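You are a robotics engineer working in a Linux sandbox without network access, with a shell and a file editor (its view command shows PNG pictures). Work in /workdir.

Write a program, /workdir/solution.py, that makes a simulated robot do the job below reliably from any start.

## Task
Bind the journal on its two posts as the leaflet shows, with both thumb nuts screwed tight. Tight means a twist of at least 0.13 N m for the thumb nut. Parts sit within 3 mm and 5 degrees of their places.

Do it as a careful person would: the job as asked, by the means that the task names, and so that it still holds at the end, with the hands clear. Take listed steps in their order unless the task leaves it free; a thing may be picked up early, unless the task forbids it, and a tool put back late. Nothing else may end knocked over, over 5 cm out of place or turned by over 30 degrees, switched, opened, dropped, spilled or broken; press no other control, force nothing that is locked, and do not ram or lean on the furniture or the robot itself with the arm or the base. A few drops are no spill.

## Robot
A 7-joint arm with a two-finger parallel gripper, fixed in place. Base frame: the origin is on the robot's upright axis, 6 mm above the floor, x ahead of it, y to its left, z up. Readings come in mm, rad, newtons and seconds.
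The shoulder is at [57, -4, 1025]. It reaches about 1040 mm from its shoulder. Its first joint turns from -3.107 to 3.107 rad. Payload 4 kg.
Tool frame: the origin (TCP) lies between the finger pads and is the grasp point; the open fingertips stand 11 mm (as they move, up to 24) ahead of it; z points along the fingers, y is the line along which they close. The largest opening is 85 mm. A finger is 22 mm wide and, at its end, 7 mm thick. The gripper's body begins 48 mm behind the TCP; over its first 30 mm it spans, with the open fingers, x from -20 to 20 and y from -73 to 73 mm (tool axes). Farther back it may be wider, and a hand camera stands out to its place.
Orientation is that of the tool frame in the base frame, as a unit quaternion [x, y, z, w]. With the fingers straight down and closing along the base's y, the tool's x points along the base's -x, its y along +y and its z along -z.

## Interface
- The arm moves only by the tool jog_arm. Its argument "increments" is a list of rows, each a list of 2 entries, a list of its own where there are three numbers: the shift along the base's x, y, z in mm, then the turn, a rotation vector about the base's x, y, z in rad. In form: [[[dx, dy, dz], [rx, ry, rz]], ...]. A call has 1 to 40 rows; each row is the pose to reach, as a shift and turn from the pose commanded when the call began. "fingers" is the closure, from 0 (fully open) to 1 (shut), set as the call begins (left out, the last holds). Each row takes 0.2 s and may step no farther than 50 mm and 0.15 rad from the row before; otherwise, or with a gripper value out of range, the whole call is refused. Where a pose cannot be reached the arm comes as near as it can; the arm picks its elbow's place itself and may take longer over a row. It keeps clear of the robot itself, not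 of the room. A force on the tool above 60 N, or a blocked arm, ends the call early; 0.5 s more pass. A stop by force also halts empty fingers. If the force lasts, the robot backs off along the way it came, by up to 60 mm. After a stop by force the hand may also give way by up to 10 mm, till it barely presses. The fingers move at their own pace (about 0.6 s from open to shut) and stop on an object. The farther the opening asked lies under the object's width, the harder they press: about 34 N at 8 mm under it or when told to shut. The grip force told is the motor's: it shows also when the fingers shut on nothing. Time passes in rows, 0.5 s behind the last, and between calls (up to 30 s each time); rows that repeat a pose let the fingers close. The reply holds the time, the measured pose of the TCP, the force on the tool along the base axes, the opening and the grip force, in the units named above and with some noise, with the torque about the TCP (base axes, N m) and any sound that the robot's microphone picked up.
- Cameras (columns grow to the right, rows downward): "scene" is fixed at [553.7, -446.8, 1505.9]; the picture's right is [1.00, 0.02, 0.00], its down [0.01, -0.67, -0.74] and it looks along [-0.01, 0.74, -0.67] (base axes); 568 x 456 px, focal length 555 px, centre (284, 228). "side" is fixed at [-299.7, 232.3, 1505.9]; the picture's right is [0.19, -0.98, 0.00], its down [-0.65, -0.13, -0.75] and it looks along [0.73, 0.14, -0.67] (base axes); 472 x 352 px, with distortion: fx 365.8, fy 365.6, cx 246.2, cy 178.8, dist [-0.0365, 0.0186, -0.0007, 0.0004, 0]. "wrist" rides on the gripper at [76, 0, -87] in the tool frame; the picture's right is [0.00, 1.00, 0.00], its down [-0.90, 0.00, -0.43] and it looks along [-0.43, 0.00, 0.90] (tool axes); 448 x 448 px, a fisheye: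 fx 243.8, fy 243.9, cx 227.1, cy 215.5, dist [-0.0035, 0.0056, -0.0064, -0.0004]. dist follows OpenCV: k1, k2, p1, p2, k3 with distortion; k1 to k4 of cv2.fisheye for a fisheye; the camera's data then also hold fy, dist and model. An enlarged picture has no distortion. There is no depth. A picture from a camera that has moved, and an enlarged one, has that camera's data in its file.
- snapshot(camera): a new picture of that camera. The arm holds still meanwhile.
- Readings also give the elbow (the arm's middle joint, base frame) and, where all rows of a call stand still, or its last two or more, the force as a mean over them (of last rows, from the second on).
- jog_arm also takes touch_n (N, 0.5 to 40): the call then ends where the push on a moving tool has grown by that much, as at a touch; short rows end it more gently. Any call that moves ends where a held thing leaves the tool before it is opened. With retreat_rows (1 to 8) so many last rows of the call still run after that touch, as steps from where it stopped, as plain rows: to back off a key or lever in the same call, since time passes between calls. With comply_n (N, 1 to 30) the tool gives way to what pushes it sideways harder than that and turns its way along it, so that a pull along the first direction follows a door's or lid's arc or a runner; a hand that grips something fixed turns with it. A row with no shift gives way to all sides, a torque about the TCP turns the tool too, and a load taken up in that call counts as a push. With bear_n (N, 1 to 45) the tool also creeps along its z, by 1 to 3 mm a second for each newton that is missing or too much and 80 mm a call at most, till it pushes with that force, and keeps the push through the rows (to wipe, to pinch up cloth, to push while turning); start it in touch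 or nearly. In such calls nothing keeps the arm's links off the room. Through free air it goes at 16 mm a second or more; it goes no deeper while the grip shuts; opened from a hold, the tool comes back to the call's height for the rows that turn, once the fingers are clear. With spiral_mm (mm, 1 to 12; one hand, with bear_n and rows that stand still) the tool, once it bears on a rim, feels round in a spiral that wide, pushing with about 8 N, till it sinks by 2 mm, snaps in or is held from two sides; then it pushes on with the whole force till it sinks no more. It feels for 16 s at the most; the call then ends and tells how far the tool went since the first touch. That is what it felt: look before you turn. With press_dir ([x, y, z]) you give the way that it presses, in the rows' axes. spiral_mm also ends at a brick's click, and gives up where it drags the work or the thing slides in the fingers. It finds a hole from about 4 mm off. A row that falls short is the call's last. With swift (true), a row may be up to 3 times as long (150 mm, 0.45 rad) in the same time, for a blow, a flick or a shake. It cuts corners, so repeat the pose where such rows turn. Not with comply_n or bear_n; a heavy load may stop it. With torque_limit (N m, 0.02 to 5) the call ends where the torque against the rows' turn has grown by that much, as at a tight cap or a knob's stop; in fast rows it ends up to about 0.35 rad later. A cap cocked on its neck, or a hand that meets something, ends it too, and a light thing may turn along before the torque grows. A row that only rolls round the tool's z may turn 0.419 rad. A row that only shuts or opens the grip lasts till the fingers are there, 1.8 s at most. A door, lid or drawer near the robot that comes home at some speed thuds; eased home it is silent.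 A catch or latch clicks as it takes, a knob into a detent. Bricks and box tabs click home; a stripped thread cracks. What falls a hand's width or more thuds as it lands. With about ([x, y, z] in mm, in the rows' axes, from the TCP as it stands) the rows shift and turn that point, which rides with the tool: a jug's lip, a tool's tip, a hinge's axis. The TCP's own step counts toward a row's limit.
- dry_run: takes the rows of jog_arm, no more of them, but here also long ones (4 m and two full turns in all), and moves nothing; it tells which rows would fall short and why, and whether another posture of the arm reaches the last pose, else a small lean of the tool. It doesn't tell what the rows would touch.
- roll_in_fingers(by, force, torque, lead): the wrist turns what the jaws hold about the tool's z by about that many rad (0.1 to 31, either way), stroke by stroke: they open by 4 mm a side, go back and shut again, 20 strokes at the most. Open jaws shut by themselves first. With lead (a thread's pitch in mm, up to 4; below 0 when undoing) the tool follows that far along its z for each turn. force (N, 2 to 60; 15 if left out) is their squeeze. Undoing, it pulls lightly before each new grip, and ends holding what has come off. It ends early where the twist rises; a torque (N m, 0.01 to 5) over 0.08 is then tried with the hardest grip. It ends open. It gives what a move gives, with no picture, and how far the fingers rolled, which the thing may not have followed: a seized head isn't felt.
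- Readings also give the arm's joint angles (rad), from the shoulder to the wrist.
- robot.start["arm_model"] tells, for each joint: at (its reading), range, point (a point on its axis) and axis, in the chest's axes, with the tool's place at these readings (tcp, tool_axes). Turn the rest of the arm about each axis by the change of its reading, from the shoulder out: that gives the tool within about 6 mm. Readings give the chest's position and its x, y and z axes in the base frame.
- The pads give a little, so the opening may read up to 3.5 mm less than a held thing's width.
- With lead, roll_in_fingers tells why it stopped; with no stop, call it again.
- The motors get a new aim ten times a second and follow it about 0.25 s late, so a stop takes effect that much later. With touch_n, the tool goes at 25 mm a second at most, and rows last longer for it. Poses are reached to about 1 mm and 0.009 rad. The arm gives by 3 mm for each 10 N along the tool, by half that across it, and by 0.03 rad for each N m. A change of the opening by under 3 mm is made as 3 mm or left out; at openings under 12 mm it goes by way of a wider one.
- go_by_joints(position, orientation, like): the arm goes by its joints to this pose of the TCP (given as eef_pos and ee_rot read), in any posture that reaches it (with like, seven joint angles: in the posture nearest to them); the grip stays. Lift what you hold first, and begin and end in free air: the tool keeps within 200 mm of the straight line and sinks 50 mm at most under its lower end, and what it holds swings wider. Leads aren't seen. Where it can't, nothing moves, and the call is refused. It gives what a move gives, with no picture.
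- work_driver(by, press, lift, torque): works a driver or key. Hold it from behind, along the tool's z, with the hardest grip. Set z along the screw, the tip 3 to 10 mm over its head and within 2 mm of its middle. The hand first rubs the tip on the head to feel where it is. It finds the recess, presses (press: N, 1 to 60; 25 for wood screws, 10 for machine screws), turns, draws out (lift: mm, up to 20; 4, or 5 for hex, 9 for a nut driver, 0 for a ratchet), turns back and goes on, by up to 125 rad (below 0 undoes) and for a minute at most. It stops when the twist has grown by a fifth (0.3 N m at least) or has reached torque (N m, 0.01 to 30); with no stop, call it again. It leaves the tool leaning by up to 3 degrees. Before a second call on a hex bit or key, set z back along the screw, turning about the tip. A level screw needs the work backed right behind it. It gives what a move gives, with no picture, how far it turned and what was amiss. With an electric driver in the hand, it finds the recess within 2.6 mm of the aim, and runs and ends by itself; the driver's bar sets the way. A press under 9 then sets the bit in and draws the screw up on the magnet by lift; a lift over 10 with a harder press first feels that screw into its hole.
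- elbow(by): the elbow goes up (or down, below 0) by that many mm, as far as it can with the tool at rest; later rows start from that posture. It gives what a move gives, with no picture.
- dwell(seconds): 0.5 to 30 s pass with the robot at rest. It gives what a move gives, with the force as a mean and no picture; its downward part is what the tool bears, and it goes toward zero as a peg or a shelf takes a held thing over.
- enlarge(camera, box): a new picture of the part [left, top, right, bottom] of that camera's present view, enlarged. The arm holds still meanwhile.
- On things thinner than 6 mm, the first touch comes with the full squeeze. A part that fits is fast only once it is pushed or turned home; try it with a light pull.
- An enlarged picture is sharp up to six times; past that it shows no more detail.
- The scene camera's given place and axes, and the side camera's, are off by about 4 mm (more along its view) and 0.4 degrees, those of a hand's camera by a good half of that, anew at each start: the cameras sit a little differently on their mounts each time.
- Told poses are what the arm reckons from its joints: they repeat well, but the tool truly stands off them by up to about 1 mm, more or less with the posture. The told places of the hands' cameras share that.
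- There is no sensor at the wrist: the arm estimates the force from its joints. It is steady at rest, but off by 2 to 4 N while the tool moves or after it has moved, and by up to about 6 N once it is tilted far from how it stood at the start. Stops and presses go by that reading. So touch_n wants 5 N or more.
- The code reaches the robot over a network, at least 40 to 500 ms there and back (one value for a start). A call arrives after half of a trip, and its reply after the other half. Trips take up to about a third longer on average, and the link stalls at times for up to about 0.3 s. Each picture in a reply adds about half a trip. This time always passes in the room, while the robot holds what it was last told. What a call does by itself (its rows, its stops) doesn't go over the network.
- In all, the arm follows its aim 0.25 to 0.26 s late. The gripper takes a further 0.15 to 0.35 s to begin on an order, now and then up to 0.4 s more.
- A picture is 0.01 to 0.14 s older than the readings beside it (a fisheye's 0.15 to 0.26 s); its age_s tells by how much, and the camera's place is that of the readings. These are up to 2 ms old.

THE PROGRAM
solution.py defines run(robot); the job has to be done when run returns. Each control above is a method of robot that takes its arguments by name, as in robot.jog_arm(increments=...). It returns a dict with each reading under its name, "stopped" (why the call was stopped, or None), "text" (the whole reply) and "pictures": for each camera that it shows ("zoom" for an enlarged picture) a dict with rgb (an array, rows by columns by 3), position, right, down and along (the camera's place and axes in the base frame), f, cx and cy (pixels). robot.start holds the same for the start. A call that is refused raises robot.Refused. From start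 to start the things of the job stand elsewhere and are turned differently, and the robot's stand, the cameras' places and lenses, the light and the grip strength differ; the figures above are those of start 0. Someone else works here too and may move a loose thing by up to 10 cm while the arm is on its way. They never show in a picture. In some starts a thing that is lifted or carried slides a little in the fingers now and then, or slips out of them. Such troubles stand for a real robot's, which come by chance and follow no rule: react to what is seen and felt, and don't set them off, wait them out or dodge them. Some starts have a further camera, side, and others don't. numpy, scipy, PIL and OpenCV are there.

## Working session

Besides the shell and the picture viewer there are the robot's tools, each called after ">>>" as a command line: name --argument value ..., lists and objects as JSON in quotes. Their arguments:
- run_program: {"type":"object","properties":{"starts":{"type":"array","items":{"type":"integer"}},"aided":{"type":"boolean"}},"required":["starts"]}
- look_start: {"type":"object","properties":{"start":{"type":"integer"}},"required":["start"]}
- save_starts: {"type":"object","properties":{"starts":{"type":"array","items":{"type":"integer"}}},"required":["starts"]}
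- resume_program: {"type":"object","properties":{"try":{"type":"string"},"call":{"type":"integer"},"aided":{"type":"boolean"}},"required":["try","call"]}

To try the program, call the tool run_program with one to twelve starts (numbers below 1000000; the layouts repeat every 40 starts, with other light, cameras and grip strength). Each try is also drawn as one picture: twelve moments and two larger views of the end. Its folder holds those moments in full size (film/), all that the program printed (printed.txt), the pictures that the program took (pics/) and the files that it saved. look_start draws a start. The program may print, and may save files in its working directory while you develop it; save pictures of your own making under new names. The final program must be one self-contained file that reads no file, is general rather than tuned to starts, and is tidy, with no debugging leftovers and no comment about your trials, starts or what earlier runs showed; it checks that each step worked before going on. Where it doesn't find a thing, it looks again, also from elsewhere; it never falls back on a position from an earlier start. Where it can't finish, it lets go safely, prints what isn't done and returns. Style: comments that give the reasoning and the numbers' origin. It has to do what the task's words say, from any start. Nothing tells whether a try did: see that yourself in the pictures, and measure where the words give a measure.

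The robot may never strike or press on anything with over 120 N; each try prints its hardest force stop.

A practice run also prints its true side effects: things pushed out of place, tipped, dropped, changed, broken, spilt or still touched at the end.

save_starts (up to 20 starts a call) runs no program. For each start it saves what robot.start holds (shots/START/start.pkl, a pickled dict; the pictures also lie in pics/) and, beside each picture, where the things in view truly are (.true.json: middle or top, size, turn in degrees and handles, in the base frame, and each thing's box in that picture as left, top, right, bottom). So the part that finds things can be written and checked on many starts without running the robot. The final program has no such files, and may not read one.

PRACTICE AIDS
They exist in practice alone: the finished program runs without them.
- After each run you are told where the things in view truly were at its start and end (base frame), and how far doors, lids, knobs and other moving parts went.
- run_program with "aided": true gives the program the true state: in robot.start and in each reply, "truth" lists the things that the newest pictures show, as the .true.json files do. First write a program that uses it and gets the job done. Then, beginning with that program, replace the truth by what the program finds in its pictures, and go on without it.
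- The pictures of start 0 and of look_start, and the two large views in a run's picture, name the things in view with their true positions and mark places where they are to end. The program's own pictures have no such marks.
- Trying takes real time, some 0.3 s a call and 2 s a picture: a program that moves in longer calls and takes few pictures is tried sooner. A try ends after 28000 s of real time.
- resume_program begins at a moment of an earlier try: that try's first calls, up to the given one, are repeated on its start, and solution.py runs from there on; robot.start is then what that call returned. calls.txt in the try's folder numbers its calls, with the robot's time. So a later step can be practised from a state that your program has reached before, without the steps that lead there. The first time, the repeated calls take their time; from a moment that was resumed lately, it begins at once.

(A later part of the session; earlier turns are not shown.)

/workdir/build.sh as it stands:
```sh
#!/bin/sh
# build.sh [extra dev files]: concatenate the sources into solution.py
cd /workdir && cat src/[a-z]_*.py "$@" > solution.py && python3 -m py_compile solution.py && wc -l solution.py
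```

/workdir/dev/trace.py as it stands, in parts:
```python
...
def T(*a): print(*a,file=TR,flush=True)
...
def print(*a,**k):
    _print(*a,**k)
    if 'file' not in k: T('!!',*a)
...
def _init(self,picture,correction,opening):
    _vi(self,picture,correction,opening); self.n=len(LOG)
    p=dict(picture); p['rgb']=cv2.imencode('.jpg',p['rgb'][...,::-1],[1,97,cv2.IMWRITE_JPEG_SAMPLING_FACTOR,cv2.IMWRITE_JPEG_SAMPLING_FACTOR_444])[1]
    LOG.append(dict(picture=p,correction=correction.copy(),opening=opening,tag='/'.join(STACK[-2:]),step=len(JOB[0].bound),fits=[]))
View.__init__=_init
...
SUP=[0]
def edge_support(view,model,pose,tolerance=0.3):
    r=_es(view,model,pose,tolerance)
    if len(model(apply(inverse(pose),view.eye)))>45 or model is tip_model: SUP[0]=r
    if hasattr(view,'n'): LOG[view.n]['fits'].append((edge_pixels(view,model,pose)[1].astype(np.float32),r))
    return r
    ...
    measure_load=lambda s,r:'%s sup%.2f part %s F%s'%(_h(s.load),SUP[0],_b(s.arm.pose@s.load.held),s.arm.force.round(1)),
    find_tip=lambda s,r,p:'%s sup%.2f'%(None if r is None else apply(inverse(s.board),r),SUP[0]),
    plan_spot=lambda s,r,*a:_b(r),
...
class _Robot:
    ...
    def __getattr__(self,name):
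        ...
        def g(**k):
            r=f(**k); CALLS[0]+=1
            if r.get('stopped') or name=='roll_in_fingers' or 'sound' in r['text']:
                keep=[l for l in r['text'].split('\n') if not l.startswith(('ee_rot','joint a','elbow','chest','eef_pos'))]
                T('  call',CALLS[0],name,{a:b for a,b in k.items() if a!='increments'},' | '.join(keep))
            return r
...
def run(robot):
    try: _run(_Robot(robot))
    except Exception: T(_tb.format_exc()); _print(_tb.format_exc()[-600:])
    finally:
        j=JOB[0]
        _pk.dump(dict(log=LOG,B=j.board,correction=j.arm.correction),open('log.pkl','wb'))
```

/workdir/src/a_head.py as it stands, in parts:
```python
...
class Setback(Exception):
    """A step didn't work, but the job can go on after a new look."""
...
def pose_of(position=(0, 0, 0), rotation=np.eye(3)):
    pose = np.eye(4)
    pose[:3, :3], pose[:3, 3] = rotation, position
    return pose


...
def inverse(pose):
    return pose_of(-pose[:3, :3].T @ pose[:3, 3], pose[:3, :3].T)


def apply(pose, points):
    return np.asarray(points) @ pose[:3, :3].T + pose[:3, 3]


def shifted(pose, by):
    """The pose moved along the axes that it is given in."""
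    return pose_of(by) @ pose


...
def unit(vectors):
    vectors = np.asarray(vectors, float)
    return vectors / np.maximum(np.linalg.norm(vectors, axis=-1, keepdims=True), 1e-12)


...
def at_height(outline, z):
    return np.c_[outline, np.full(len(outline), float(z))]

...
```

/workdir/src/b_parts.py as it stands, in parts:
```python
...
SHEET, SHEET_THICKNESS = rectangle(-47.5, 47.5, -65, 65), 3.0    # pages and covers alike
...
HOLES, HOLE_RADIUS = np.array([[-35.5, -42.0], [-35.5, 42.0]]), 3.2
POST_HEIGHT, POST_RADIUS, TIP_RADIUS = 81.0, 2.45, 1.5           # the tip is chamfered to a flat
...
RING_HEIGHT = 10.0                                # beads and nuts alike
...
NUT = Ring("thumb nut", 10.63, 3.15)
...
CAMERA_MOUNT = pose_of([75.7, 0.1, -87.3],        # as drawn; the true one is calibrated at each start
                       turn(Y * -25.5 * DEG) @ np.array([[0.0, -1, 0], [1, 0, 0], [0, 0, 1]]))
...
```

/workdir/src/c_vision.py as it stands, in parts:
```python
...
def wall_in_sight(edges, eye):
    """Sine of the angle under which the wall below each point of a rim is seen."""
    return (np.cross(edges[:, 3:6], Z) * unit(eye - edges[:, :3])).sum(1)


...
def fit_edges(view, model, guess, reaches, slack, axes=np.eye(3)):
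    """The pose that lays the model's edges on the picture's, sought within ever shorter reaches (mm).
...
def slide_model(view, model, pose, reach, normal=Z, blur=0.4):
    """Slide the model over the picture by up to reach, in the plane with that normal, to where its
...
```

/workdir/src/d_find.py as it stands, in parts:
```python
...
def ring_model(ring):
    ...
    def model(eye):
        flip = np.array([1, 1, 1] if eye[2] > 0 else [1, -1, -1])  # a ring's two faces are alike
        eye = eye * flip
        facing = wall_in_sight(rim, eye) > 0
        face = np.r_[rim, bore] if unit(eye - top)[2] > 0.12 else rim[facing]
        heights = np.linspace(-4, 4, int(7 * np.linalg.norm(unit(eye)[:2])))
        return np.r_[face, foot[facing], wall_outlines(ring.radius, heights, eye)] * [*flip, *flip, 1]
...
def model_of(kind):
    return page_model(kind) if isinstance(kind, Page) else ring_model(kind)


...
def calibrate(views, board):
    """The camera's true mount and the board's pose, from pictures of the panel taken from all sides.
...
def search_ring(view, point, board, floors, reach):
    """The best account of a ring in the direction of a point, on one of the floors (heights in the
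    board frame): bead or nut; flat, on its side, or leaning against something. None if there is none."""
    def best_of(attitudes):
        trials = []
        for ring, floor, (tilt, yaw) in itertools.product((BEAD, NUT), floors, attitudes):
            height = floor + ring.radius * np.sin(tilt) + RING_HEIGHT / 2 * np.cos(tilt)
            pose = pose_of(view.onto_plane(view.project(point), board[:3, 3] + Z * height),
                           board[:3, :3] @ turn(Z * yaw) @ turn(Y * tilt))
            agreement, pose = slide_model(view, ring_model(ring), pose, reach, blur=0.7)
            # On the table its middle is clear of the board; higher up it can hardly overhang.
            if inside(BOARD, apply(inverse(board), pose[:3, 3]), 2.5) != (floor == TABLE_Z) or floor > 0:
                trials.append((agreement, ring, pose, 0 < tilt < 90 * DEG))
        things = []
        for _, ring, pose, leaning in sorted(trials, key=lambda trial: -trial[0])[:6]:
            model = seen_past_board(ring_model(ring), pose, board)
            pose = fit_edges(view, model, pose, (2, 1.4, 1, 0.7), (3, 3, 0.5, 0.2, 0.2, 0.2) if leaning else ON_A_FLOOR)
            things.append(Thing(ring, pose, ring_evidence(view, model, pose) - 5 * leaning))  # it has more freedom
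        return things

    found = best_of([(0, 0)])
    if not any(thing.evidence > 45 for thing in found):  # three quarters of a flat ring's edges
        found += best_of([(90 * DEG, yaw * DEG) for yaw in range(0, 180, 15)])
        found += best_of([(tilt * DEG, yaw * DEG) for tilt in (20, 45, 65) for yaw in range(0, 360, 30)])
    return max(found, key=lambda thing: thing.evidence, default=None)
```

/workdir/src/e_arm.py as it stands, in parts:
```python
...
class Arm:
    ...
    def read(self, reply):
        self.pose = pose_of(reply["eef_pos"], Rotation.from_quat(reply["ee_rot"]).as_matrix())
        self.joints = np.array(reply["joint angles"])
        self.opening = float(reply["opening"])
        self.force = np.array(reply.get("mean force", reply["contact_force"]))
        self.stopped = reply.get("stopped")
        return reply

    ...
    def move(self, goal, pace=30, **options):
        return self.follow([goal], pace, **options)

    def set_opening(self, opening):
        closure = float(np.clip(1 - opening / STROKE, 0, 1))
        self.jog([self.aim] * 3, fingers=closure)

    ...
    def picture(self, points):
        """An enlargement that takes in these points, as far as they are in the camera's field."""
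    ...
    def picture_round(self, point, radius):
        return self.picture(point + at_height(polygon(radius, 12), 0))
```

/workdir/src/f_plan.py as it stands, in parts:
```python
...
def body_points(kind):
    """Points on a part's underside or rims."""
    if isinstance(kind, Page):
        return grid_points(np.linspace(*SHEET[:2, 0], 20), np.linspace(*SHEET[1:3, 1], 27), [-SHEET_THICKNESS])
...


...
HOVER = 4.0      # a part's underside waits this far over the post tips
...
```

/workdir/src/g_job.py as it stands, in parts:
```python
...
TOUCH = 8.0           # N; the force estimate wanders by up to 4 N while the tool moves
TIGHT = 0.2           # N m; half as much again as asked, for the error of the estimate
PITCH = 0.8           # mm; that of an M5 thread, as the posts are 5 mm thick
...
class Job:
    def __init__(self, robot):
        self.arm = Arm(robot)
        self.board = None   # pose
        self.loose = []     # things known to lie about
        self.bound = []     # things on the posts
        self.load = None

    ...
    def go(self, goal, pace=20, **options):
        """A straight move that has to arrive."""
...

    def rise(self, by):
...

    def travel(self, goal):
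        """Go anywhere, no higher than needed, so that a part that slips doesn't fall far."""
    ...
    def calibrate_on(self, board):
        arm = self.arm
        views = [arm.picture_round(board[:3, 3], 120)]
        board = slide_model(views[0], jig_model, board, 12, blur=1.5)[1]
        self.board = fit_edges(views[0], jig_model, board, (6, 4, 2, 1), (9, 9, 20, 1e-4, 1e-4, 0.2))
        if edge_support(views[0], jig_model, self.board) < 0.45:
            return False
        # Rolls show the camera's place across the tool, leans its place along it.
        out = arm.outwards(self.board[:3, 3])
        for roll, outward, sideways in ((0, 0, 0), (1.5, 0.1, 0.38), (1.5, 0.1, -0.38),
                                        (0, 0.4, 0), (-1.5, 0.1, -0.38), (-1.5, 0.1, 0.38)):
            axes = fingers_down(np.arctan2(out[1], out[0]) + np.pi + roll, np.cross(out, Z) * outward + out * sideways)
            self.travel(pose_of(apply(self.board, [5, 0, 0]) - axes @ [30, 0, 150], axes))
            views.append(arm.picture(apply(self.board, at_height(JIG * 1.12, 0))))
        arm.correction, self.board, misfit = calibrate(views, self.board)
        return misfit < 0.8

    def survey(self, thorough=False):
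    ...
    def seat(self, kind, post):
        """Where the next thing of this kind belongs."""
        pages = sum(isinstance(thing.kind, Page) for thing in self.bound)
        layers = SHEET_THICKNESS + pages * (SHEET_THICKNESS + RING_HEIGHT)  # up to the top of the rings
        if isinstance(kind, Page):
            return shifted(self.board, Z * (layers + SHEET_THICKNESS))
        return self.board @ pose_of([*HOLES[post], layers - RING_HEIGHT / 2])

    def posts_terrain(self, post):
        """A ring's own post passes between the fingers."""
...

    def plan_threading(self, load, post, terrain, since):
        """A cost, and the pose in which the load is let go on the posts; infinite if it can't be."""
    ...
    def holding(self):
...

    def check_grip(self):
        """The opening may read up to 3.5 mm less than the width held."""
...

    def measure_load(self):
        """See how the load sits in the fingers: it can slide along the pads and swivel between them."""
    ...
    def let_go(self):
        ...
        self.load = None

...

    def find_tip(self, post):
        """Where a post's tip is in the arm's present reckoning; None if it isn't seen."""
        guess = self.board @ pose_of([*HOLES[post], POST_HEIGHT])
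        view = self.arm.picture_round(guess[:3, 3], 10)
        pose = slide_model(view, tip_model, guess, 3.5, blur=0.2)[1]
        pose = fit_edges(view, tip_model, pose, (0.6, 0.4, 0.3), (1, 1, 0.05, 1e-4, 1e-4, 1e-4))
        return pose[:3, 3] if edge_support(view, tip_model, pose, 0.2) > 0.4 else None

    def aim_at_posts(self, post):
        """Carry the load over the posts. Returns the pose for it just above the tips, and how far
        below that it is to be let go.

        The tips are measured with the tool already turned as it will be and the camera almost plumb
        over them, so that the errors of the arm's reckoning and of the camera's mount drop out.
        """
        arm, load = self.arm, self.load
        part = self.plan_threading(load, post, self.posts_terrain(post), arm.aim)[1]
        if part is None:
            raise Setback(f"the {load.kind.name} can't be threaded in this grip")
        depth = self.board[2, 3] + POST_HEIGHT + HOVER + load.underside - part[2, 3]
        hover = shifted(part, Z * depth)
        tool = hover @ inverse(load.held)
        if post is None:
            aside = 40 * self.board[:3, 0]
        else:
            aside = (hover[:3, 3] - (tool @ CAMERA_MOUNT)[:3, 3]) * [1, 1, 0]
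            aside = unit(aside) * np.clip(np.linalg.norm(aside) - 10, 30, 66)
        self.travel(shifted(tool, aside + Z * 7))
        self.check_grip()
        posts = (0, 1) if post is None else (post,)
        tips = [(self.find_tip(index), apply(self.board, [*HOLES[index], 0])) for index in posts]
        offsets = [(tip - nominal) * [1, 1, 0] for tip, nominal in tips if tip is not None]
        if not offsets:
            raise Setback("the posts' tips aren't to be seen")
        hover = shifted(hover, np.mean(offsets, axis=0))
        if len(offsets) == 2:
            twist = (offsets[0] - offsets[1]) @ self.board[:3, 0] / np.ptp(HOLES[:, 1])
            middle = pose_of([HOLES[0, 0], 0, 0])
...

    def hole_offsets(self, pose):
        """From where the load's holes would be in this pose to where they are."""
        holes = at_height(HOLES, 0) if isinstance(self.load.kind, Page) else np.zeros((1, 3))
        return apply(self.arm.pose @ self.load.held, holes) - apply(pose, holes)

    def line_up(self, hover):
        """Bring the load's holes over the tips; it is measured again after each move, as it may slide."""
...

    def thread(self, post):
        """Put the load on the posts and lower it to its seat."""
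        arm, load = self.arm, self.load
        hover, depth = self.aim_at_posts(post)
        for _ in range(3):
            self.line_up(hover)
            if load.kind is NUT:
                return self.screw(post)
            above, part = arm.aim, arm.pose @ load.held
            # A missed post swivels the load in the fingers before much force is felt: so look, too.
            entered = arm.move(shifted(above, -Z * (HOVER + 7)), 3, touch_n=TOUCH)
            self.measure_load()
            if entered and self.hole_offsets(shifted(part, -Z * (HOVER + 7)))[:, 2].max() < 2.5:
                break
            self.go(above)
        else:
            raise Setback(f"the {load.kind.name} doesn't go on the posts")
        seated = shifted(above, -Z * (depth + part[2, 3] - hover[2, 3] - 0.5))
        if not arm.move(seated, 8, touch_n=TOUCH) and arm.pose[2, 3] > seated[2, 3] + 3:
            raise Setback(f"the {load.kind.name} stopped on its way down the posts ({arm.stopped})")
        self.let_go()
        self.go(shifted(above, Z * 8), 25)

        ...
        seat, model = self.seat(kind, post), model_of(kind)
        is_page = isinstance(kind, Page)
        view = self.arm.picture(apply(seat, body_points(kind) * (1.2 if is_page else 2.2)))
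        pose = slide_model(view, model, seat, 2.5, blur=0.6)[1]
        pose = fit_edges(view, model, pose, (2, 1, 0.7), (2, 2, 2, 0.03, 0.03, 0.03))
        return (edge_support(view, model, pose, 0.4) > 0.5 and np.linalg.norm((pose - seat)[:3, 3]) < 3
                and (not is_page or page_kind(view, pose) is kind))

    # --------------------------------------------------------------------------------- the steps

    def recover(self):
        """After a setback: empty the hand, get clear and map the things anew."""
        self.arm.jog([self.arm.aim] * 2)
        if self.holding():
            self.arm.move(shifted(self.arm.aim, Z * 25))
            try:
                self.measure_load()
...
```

View /tmp/a.png

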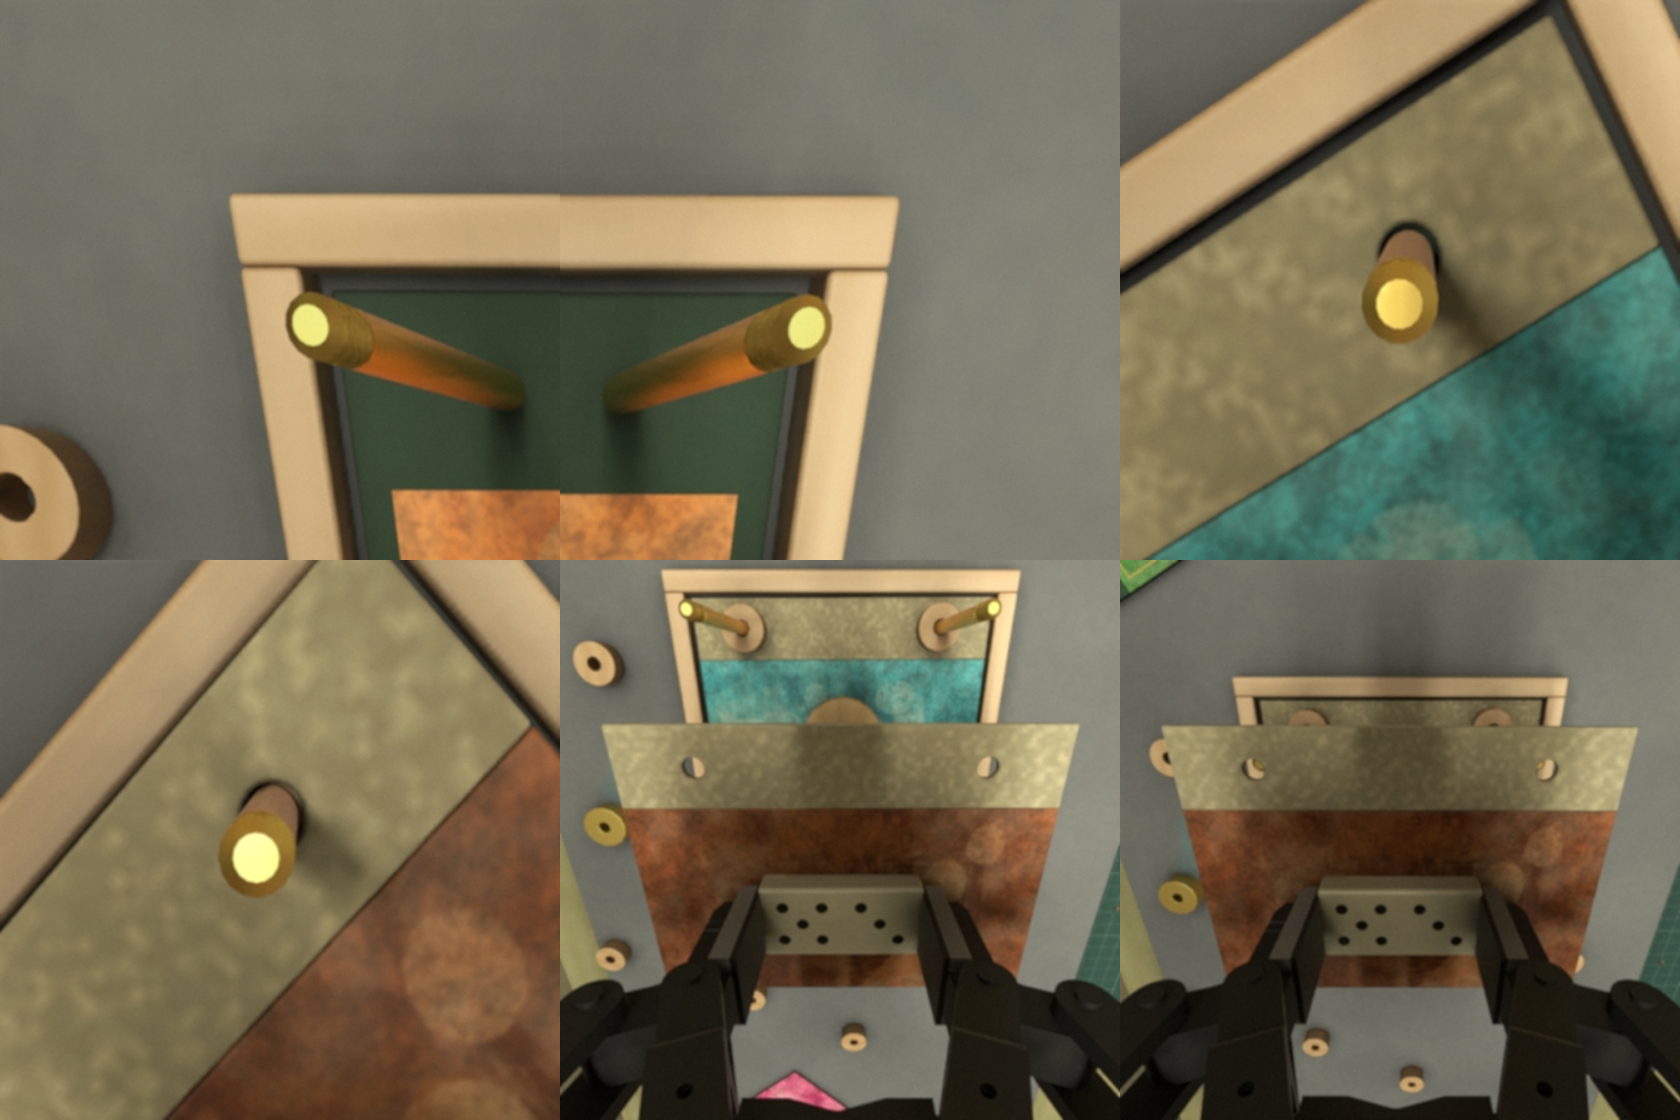

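```bash
cd /workdir && sed -n 688,696p runs/014_start2/calls.txt | cut -c1-200 && cat > solution.py <<'E'
import numpy as np, pickle
np.set_printoptions(precision=2,suppress=True,linewidth=200)
def run(robot):
    s=robot.start
    print(list(s.keys()), s['eef_pos'], s['ee_rot'])
    r=robot.enlarge(camera='wrist',box=[190,150,264,224]); print(list(r.keys()), r.get('eef_pos'), r['pictures']['zoom']['position'])
    p0=np.array(s['eef_pos']); cur=np.zeros(3); pics=[]
    def jog(t,**k):
        nonlocal cur
        r=robot.jog_arm(increments=[[list(map(float,np.array(x)-cur)),[0,0,0]] for x in t],**k)
        cur=np.array(t[-1],float) if not r['stopped'] else np.array(r['eef_pos'])-p0
        return r
    for dx,dy in [(0,0),(.8,0),(-.8,0),(0,.8),(0,-.8),(.8,.8),(.8,-.8),(-.8,.8),(-.8,-.8),(1.6,0),(-1.6,0),(0,1.6),(0,-1.6)]:
        r=jog([(dx,dy,0)]*3); a=np.array(r['eef_pos'])-p0; fa=np.array(r['contact_force'])
        r=jog([(dx,dy,-1.6),(dx,dy,-3.2),(dx,dy,-4.8),(dx,dy,-5.6),(dx,dy,-5.6),(dx,dy,-5.6)])
        z=robot.enlarge(camera='wrist',box=[190,175,264,249]); pics.append(z['pictures']['zoom'])
        print((dx,dy),a,fa,'|',np.array(r['eef_pos'])-p0,np.array(r['contact_force']),r['stopped'])
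        jog([(dx,dy,0)]*2)
    pickle.dump(pics,open('p.pkl','wb'))
E
```

```text
688 969.4 s enlarge
689 971.7 s jog_arm
690 972.0 s enlarge
691 974.2 s jog_arm
692 974.5 s enlarge
693 976.3 s jog_arm
694 977.6 s jog_arm
695 978.9 s jog_arm
696 979.3 s enlarge
```

>>> resume_program --try "014_start2" --call 691

```text
start 2: the program ran to its end; ended at 1045 s after 53 calls; force stops 0; side effects: journal bead4 is still touched; picture: runs/015_start2/film.png
truly, at the start (base frame, mm): teal journal page middle [745.0, 156.0, 762.0], turned 130.0 degrees; spacer bead middle [439.0, 124.0, 761.0], turned -59.0 degrees; spacer bead middle [645.0, 256.0, 761.0], turned 132.0 degrees; brown journal page middle [132.0, 523.0, 762.0], turned -50.0 degrees; spacer bead middle [378.0, 144.0, 761.0], turned 52.0 degrees; spacer bead middle [403.0, 210.0, 761.0], turned -174.0 degrees; yellow journal page middle [334.0, 529.0, 762.0], turned -46.0 degrees; spacer bead middle [466.0, 175.0, 761.0], turned 99.0 degrees; spacer bead middle [293.0, 293.0, 761.0], turned -7.0 degrees; pink journal page middle [598.0, 73.0, 762.0], turned 83.0 degrees; spacer bead middle [486.0, 296.0, 761.0], turned 132.0 degrees; spacer bead middle [441.0, 256.0, 761.0], turned -99.0 degrees; blue journal page middle [247.0, 626.0, 762.0], turned -47.0 degrees; spacer bead middle [545.0, 190.0, 761.0], turned 121.0 degrees; spacer bead middle [538.0, 343.0, 761.0], turned 132.0 degrees; front cover middle [194.0, 388.0, 762.0], turned 68.0 degrees
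truly, at the end (base frame, mm): teal journal page middle [388.0, 351.0, 765.0], turned -48.0 degrees; spacer bead middle [439.0, 124.0, 761.0], turned -59.0 degrees; spacer bead middle [645.0, 256.0, 761.0], turned 132.0 degrees; brown journal page middle [388.0, 351.0, 778.0], turned -48.0 degrees; spacer bead middle [379.0, 144.0, 761.0], turned 52.0 degrees; spacer bead middle [395.0, 406.0, 780.0], turned -159.0 degrees; yellow journal page middle [388.0, 351.0, 791.0], turned -48.0 degrees; spacer bead middle [396.0, 404.0, 834.0], turned 127.0 degrees; spacer bead middle [333.0, 350.0, 780.0], turned -7.0 degrees; pink journal page middle [598.0, 73.0, 762.0], turned 83.0 degrees; spacer bead middle [395.0, 405.0, 767.0], turned 142.0 degrees; spacer bead middle [333.0, 349.0, 767.0], turned -71.0 degrees; blue journal page middle [247.0, 626.0, 762.0], turned -47.0 degrees; spacer bead middle [545.0, 190.0, 761.0], turned 121.0 degrees; spacer bead middle [333.0, 349.0, 793.0], turned 145.0 degrees; front cover middle [194.0, 388.0, 762.0], turned 68.0 degrees
['stopped', 'text', 'time_s', 'eef_pos', 'ee_rot', 'contact_force', 'moment', 'opening', 'gripper_force', 'joint angles', 'elbow', "joints allow a turn about the tool's z of", 'chest position', 'chest axes', 'pictures', 'arm_model'] [396.1, 407.8, 855.2] [0.725, 0.689, 0.0, 0.004]
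['stopped', 'text', '5.86 times; it has an f, cx and cy of its own', 'pictures'] None [399.6 484.4 942. ]
(0, 0) [0.1 0.1 0.3] [-0.3 -1.3 -0.1] | [-1.  -0.7 -6. ] [-1.2 -2.  -0.2] None
(0.8, 0) [ 0.2 -0.5 -0.3] [-0.5 -1.7 -1.8] | [ 0.6 -0.3 -2.6] [-1.8 -2.2  3.9] None
(-0.8, 0) [-0.9 -0.6 -0.3] [-0.5 -1.9 -1.3] | [-0.9 -0.2 -2.7] [-0.9 -3.1  4.3] None
(0, 0.8) [-0.7  0.3 -0.3] [-0.5 -1.6 -1.8] | [-0.8  0.2 -5.9] [-0.3 -1.7 -0.7] None
(0, -0.8) [-0.6 -0.7 -0.3] [ 0.  -2.2  0.3] | [-0.5 -1.3 -2.6] [-1.5 -2.3  4.4] None
(0.8, 0.8) [-0.1  0.3 -0.2] [-0.8 -1.9 -0.9] | [ 0.1  0.5 -2.5] [-1.6 -1.5  3.5] None
(0.8, -0.8) [-0.1 -1.4 -0.3] [-1.1 -1.1 -1.1] | [ 0.4 -1.  -2.5] [-1.4 -2.2  4.6] None
(-0.8, 0.8) [-1.1  0.1 -0.4] [ 1.7 -2.5 -0.6] | [-1.1  0.2 -2.5] [-0.6 -3.1  4.2] None
(-0.8, -0.8) [-1.2 -1.4 -0.3] [-0.4 -0.6 -1.1] | [-1.  -1.5 -2.6] [-0.9 -1.3  3.9] None
(1.6, 0) [ 0.8 -0.6 -0.3] [-2.1 -0.8 -1.7] | [ 1.  -0.6 -2.7] [-1.9 -2.2  4.3] None
(-1.6, 0) [-1.4 -0.1 -0.3] [ 2.3 -1.1 -0.7] | [-1.6 -0.4 -2.6] [ 0.1 -2.2  4. ] None
(0, 1.6) [-0.5  0.7  0. ] [-1.9 -2.2 -0.8] | [-0.1  0.7 -2.8] [-2.3 -5.2  4.9] None
(0, -1.6) [-0.4 -1.5  0. ] [-0.6  0.9 -1.3] | [-0.3 -2.1 -2.4] [-1.5 -0.7  3.9] None
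```

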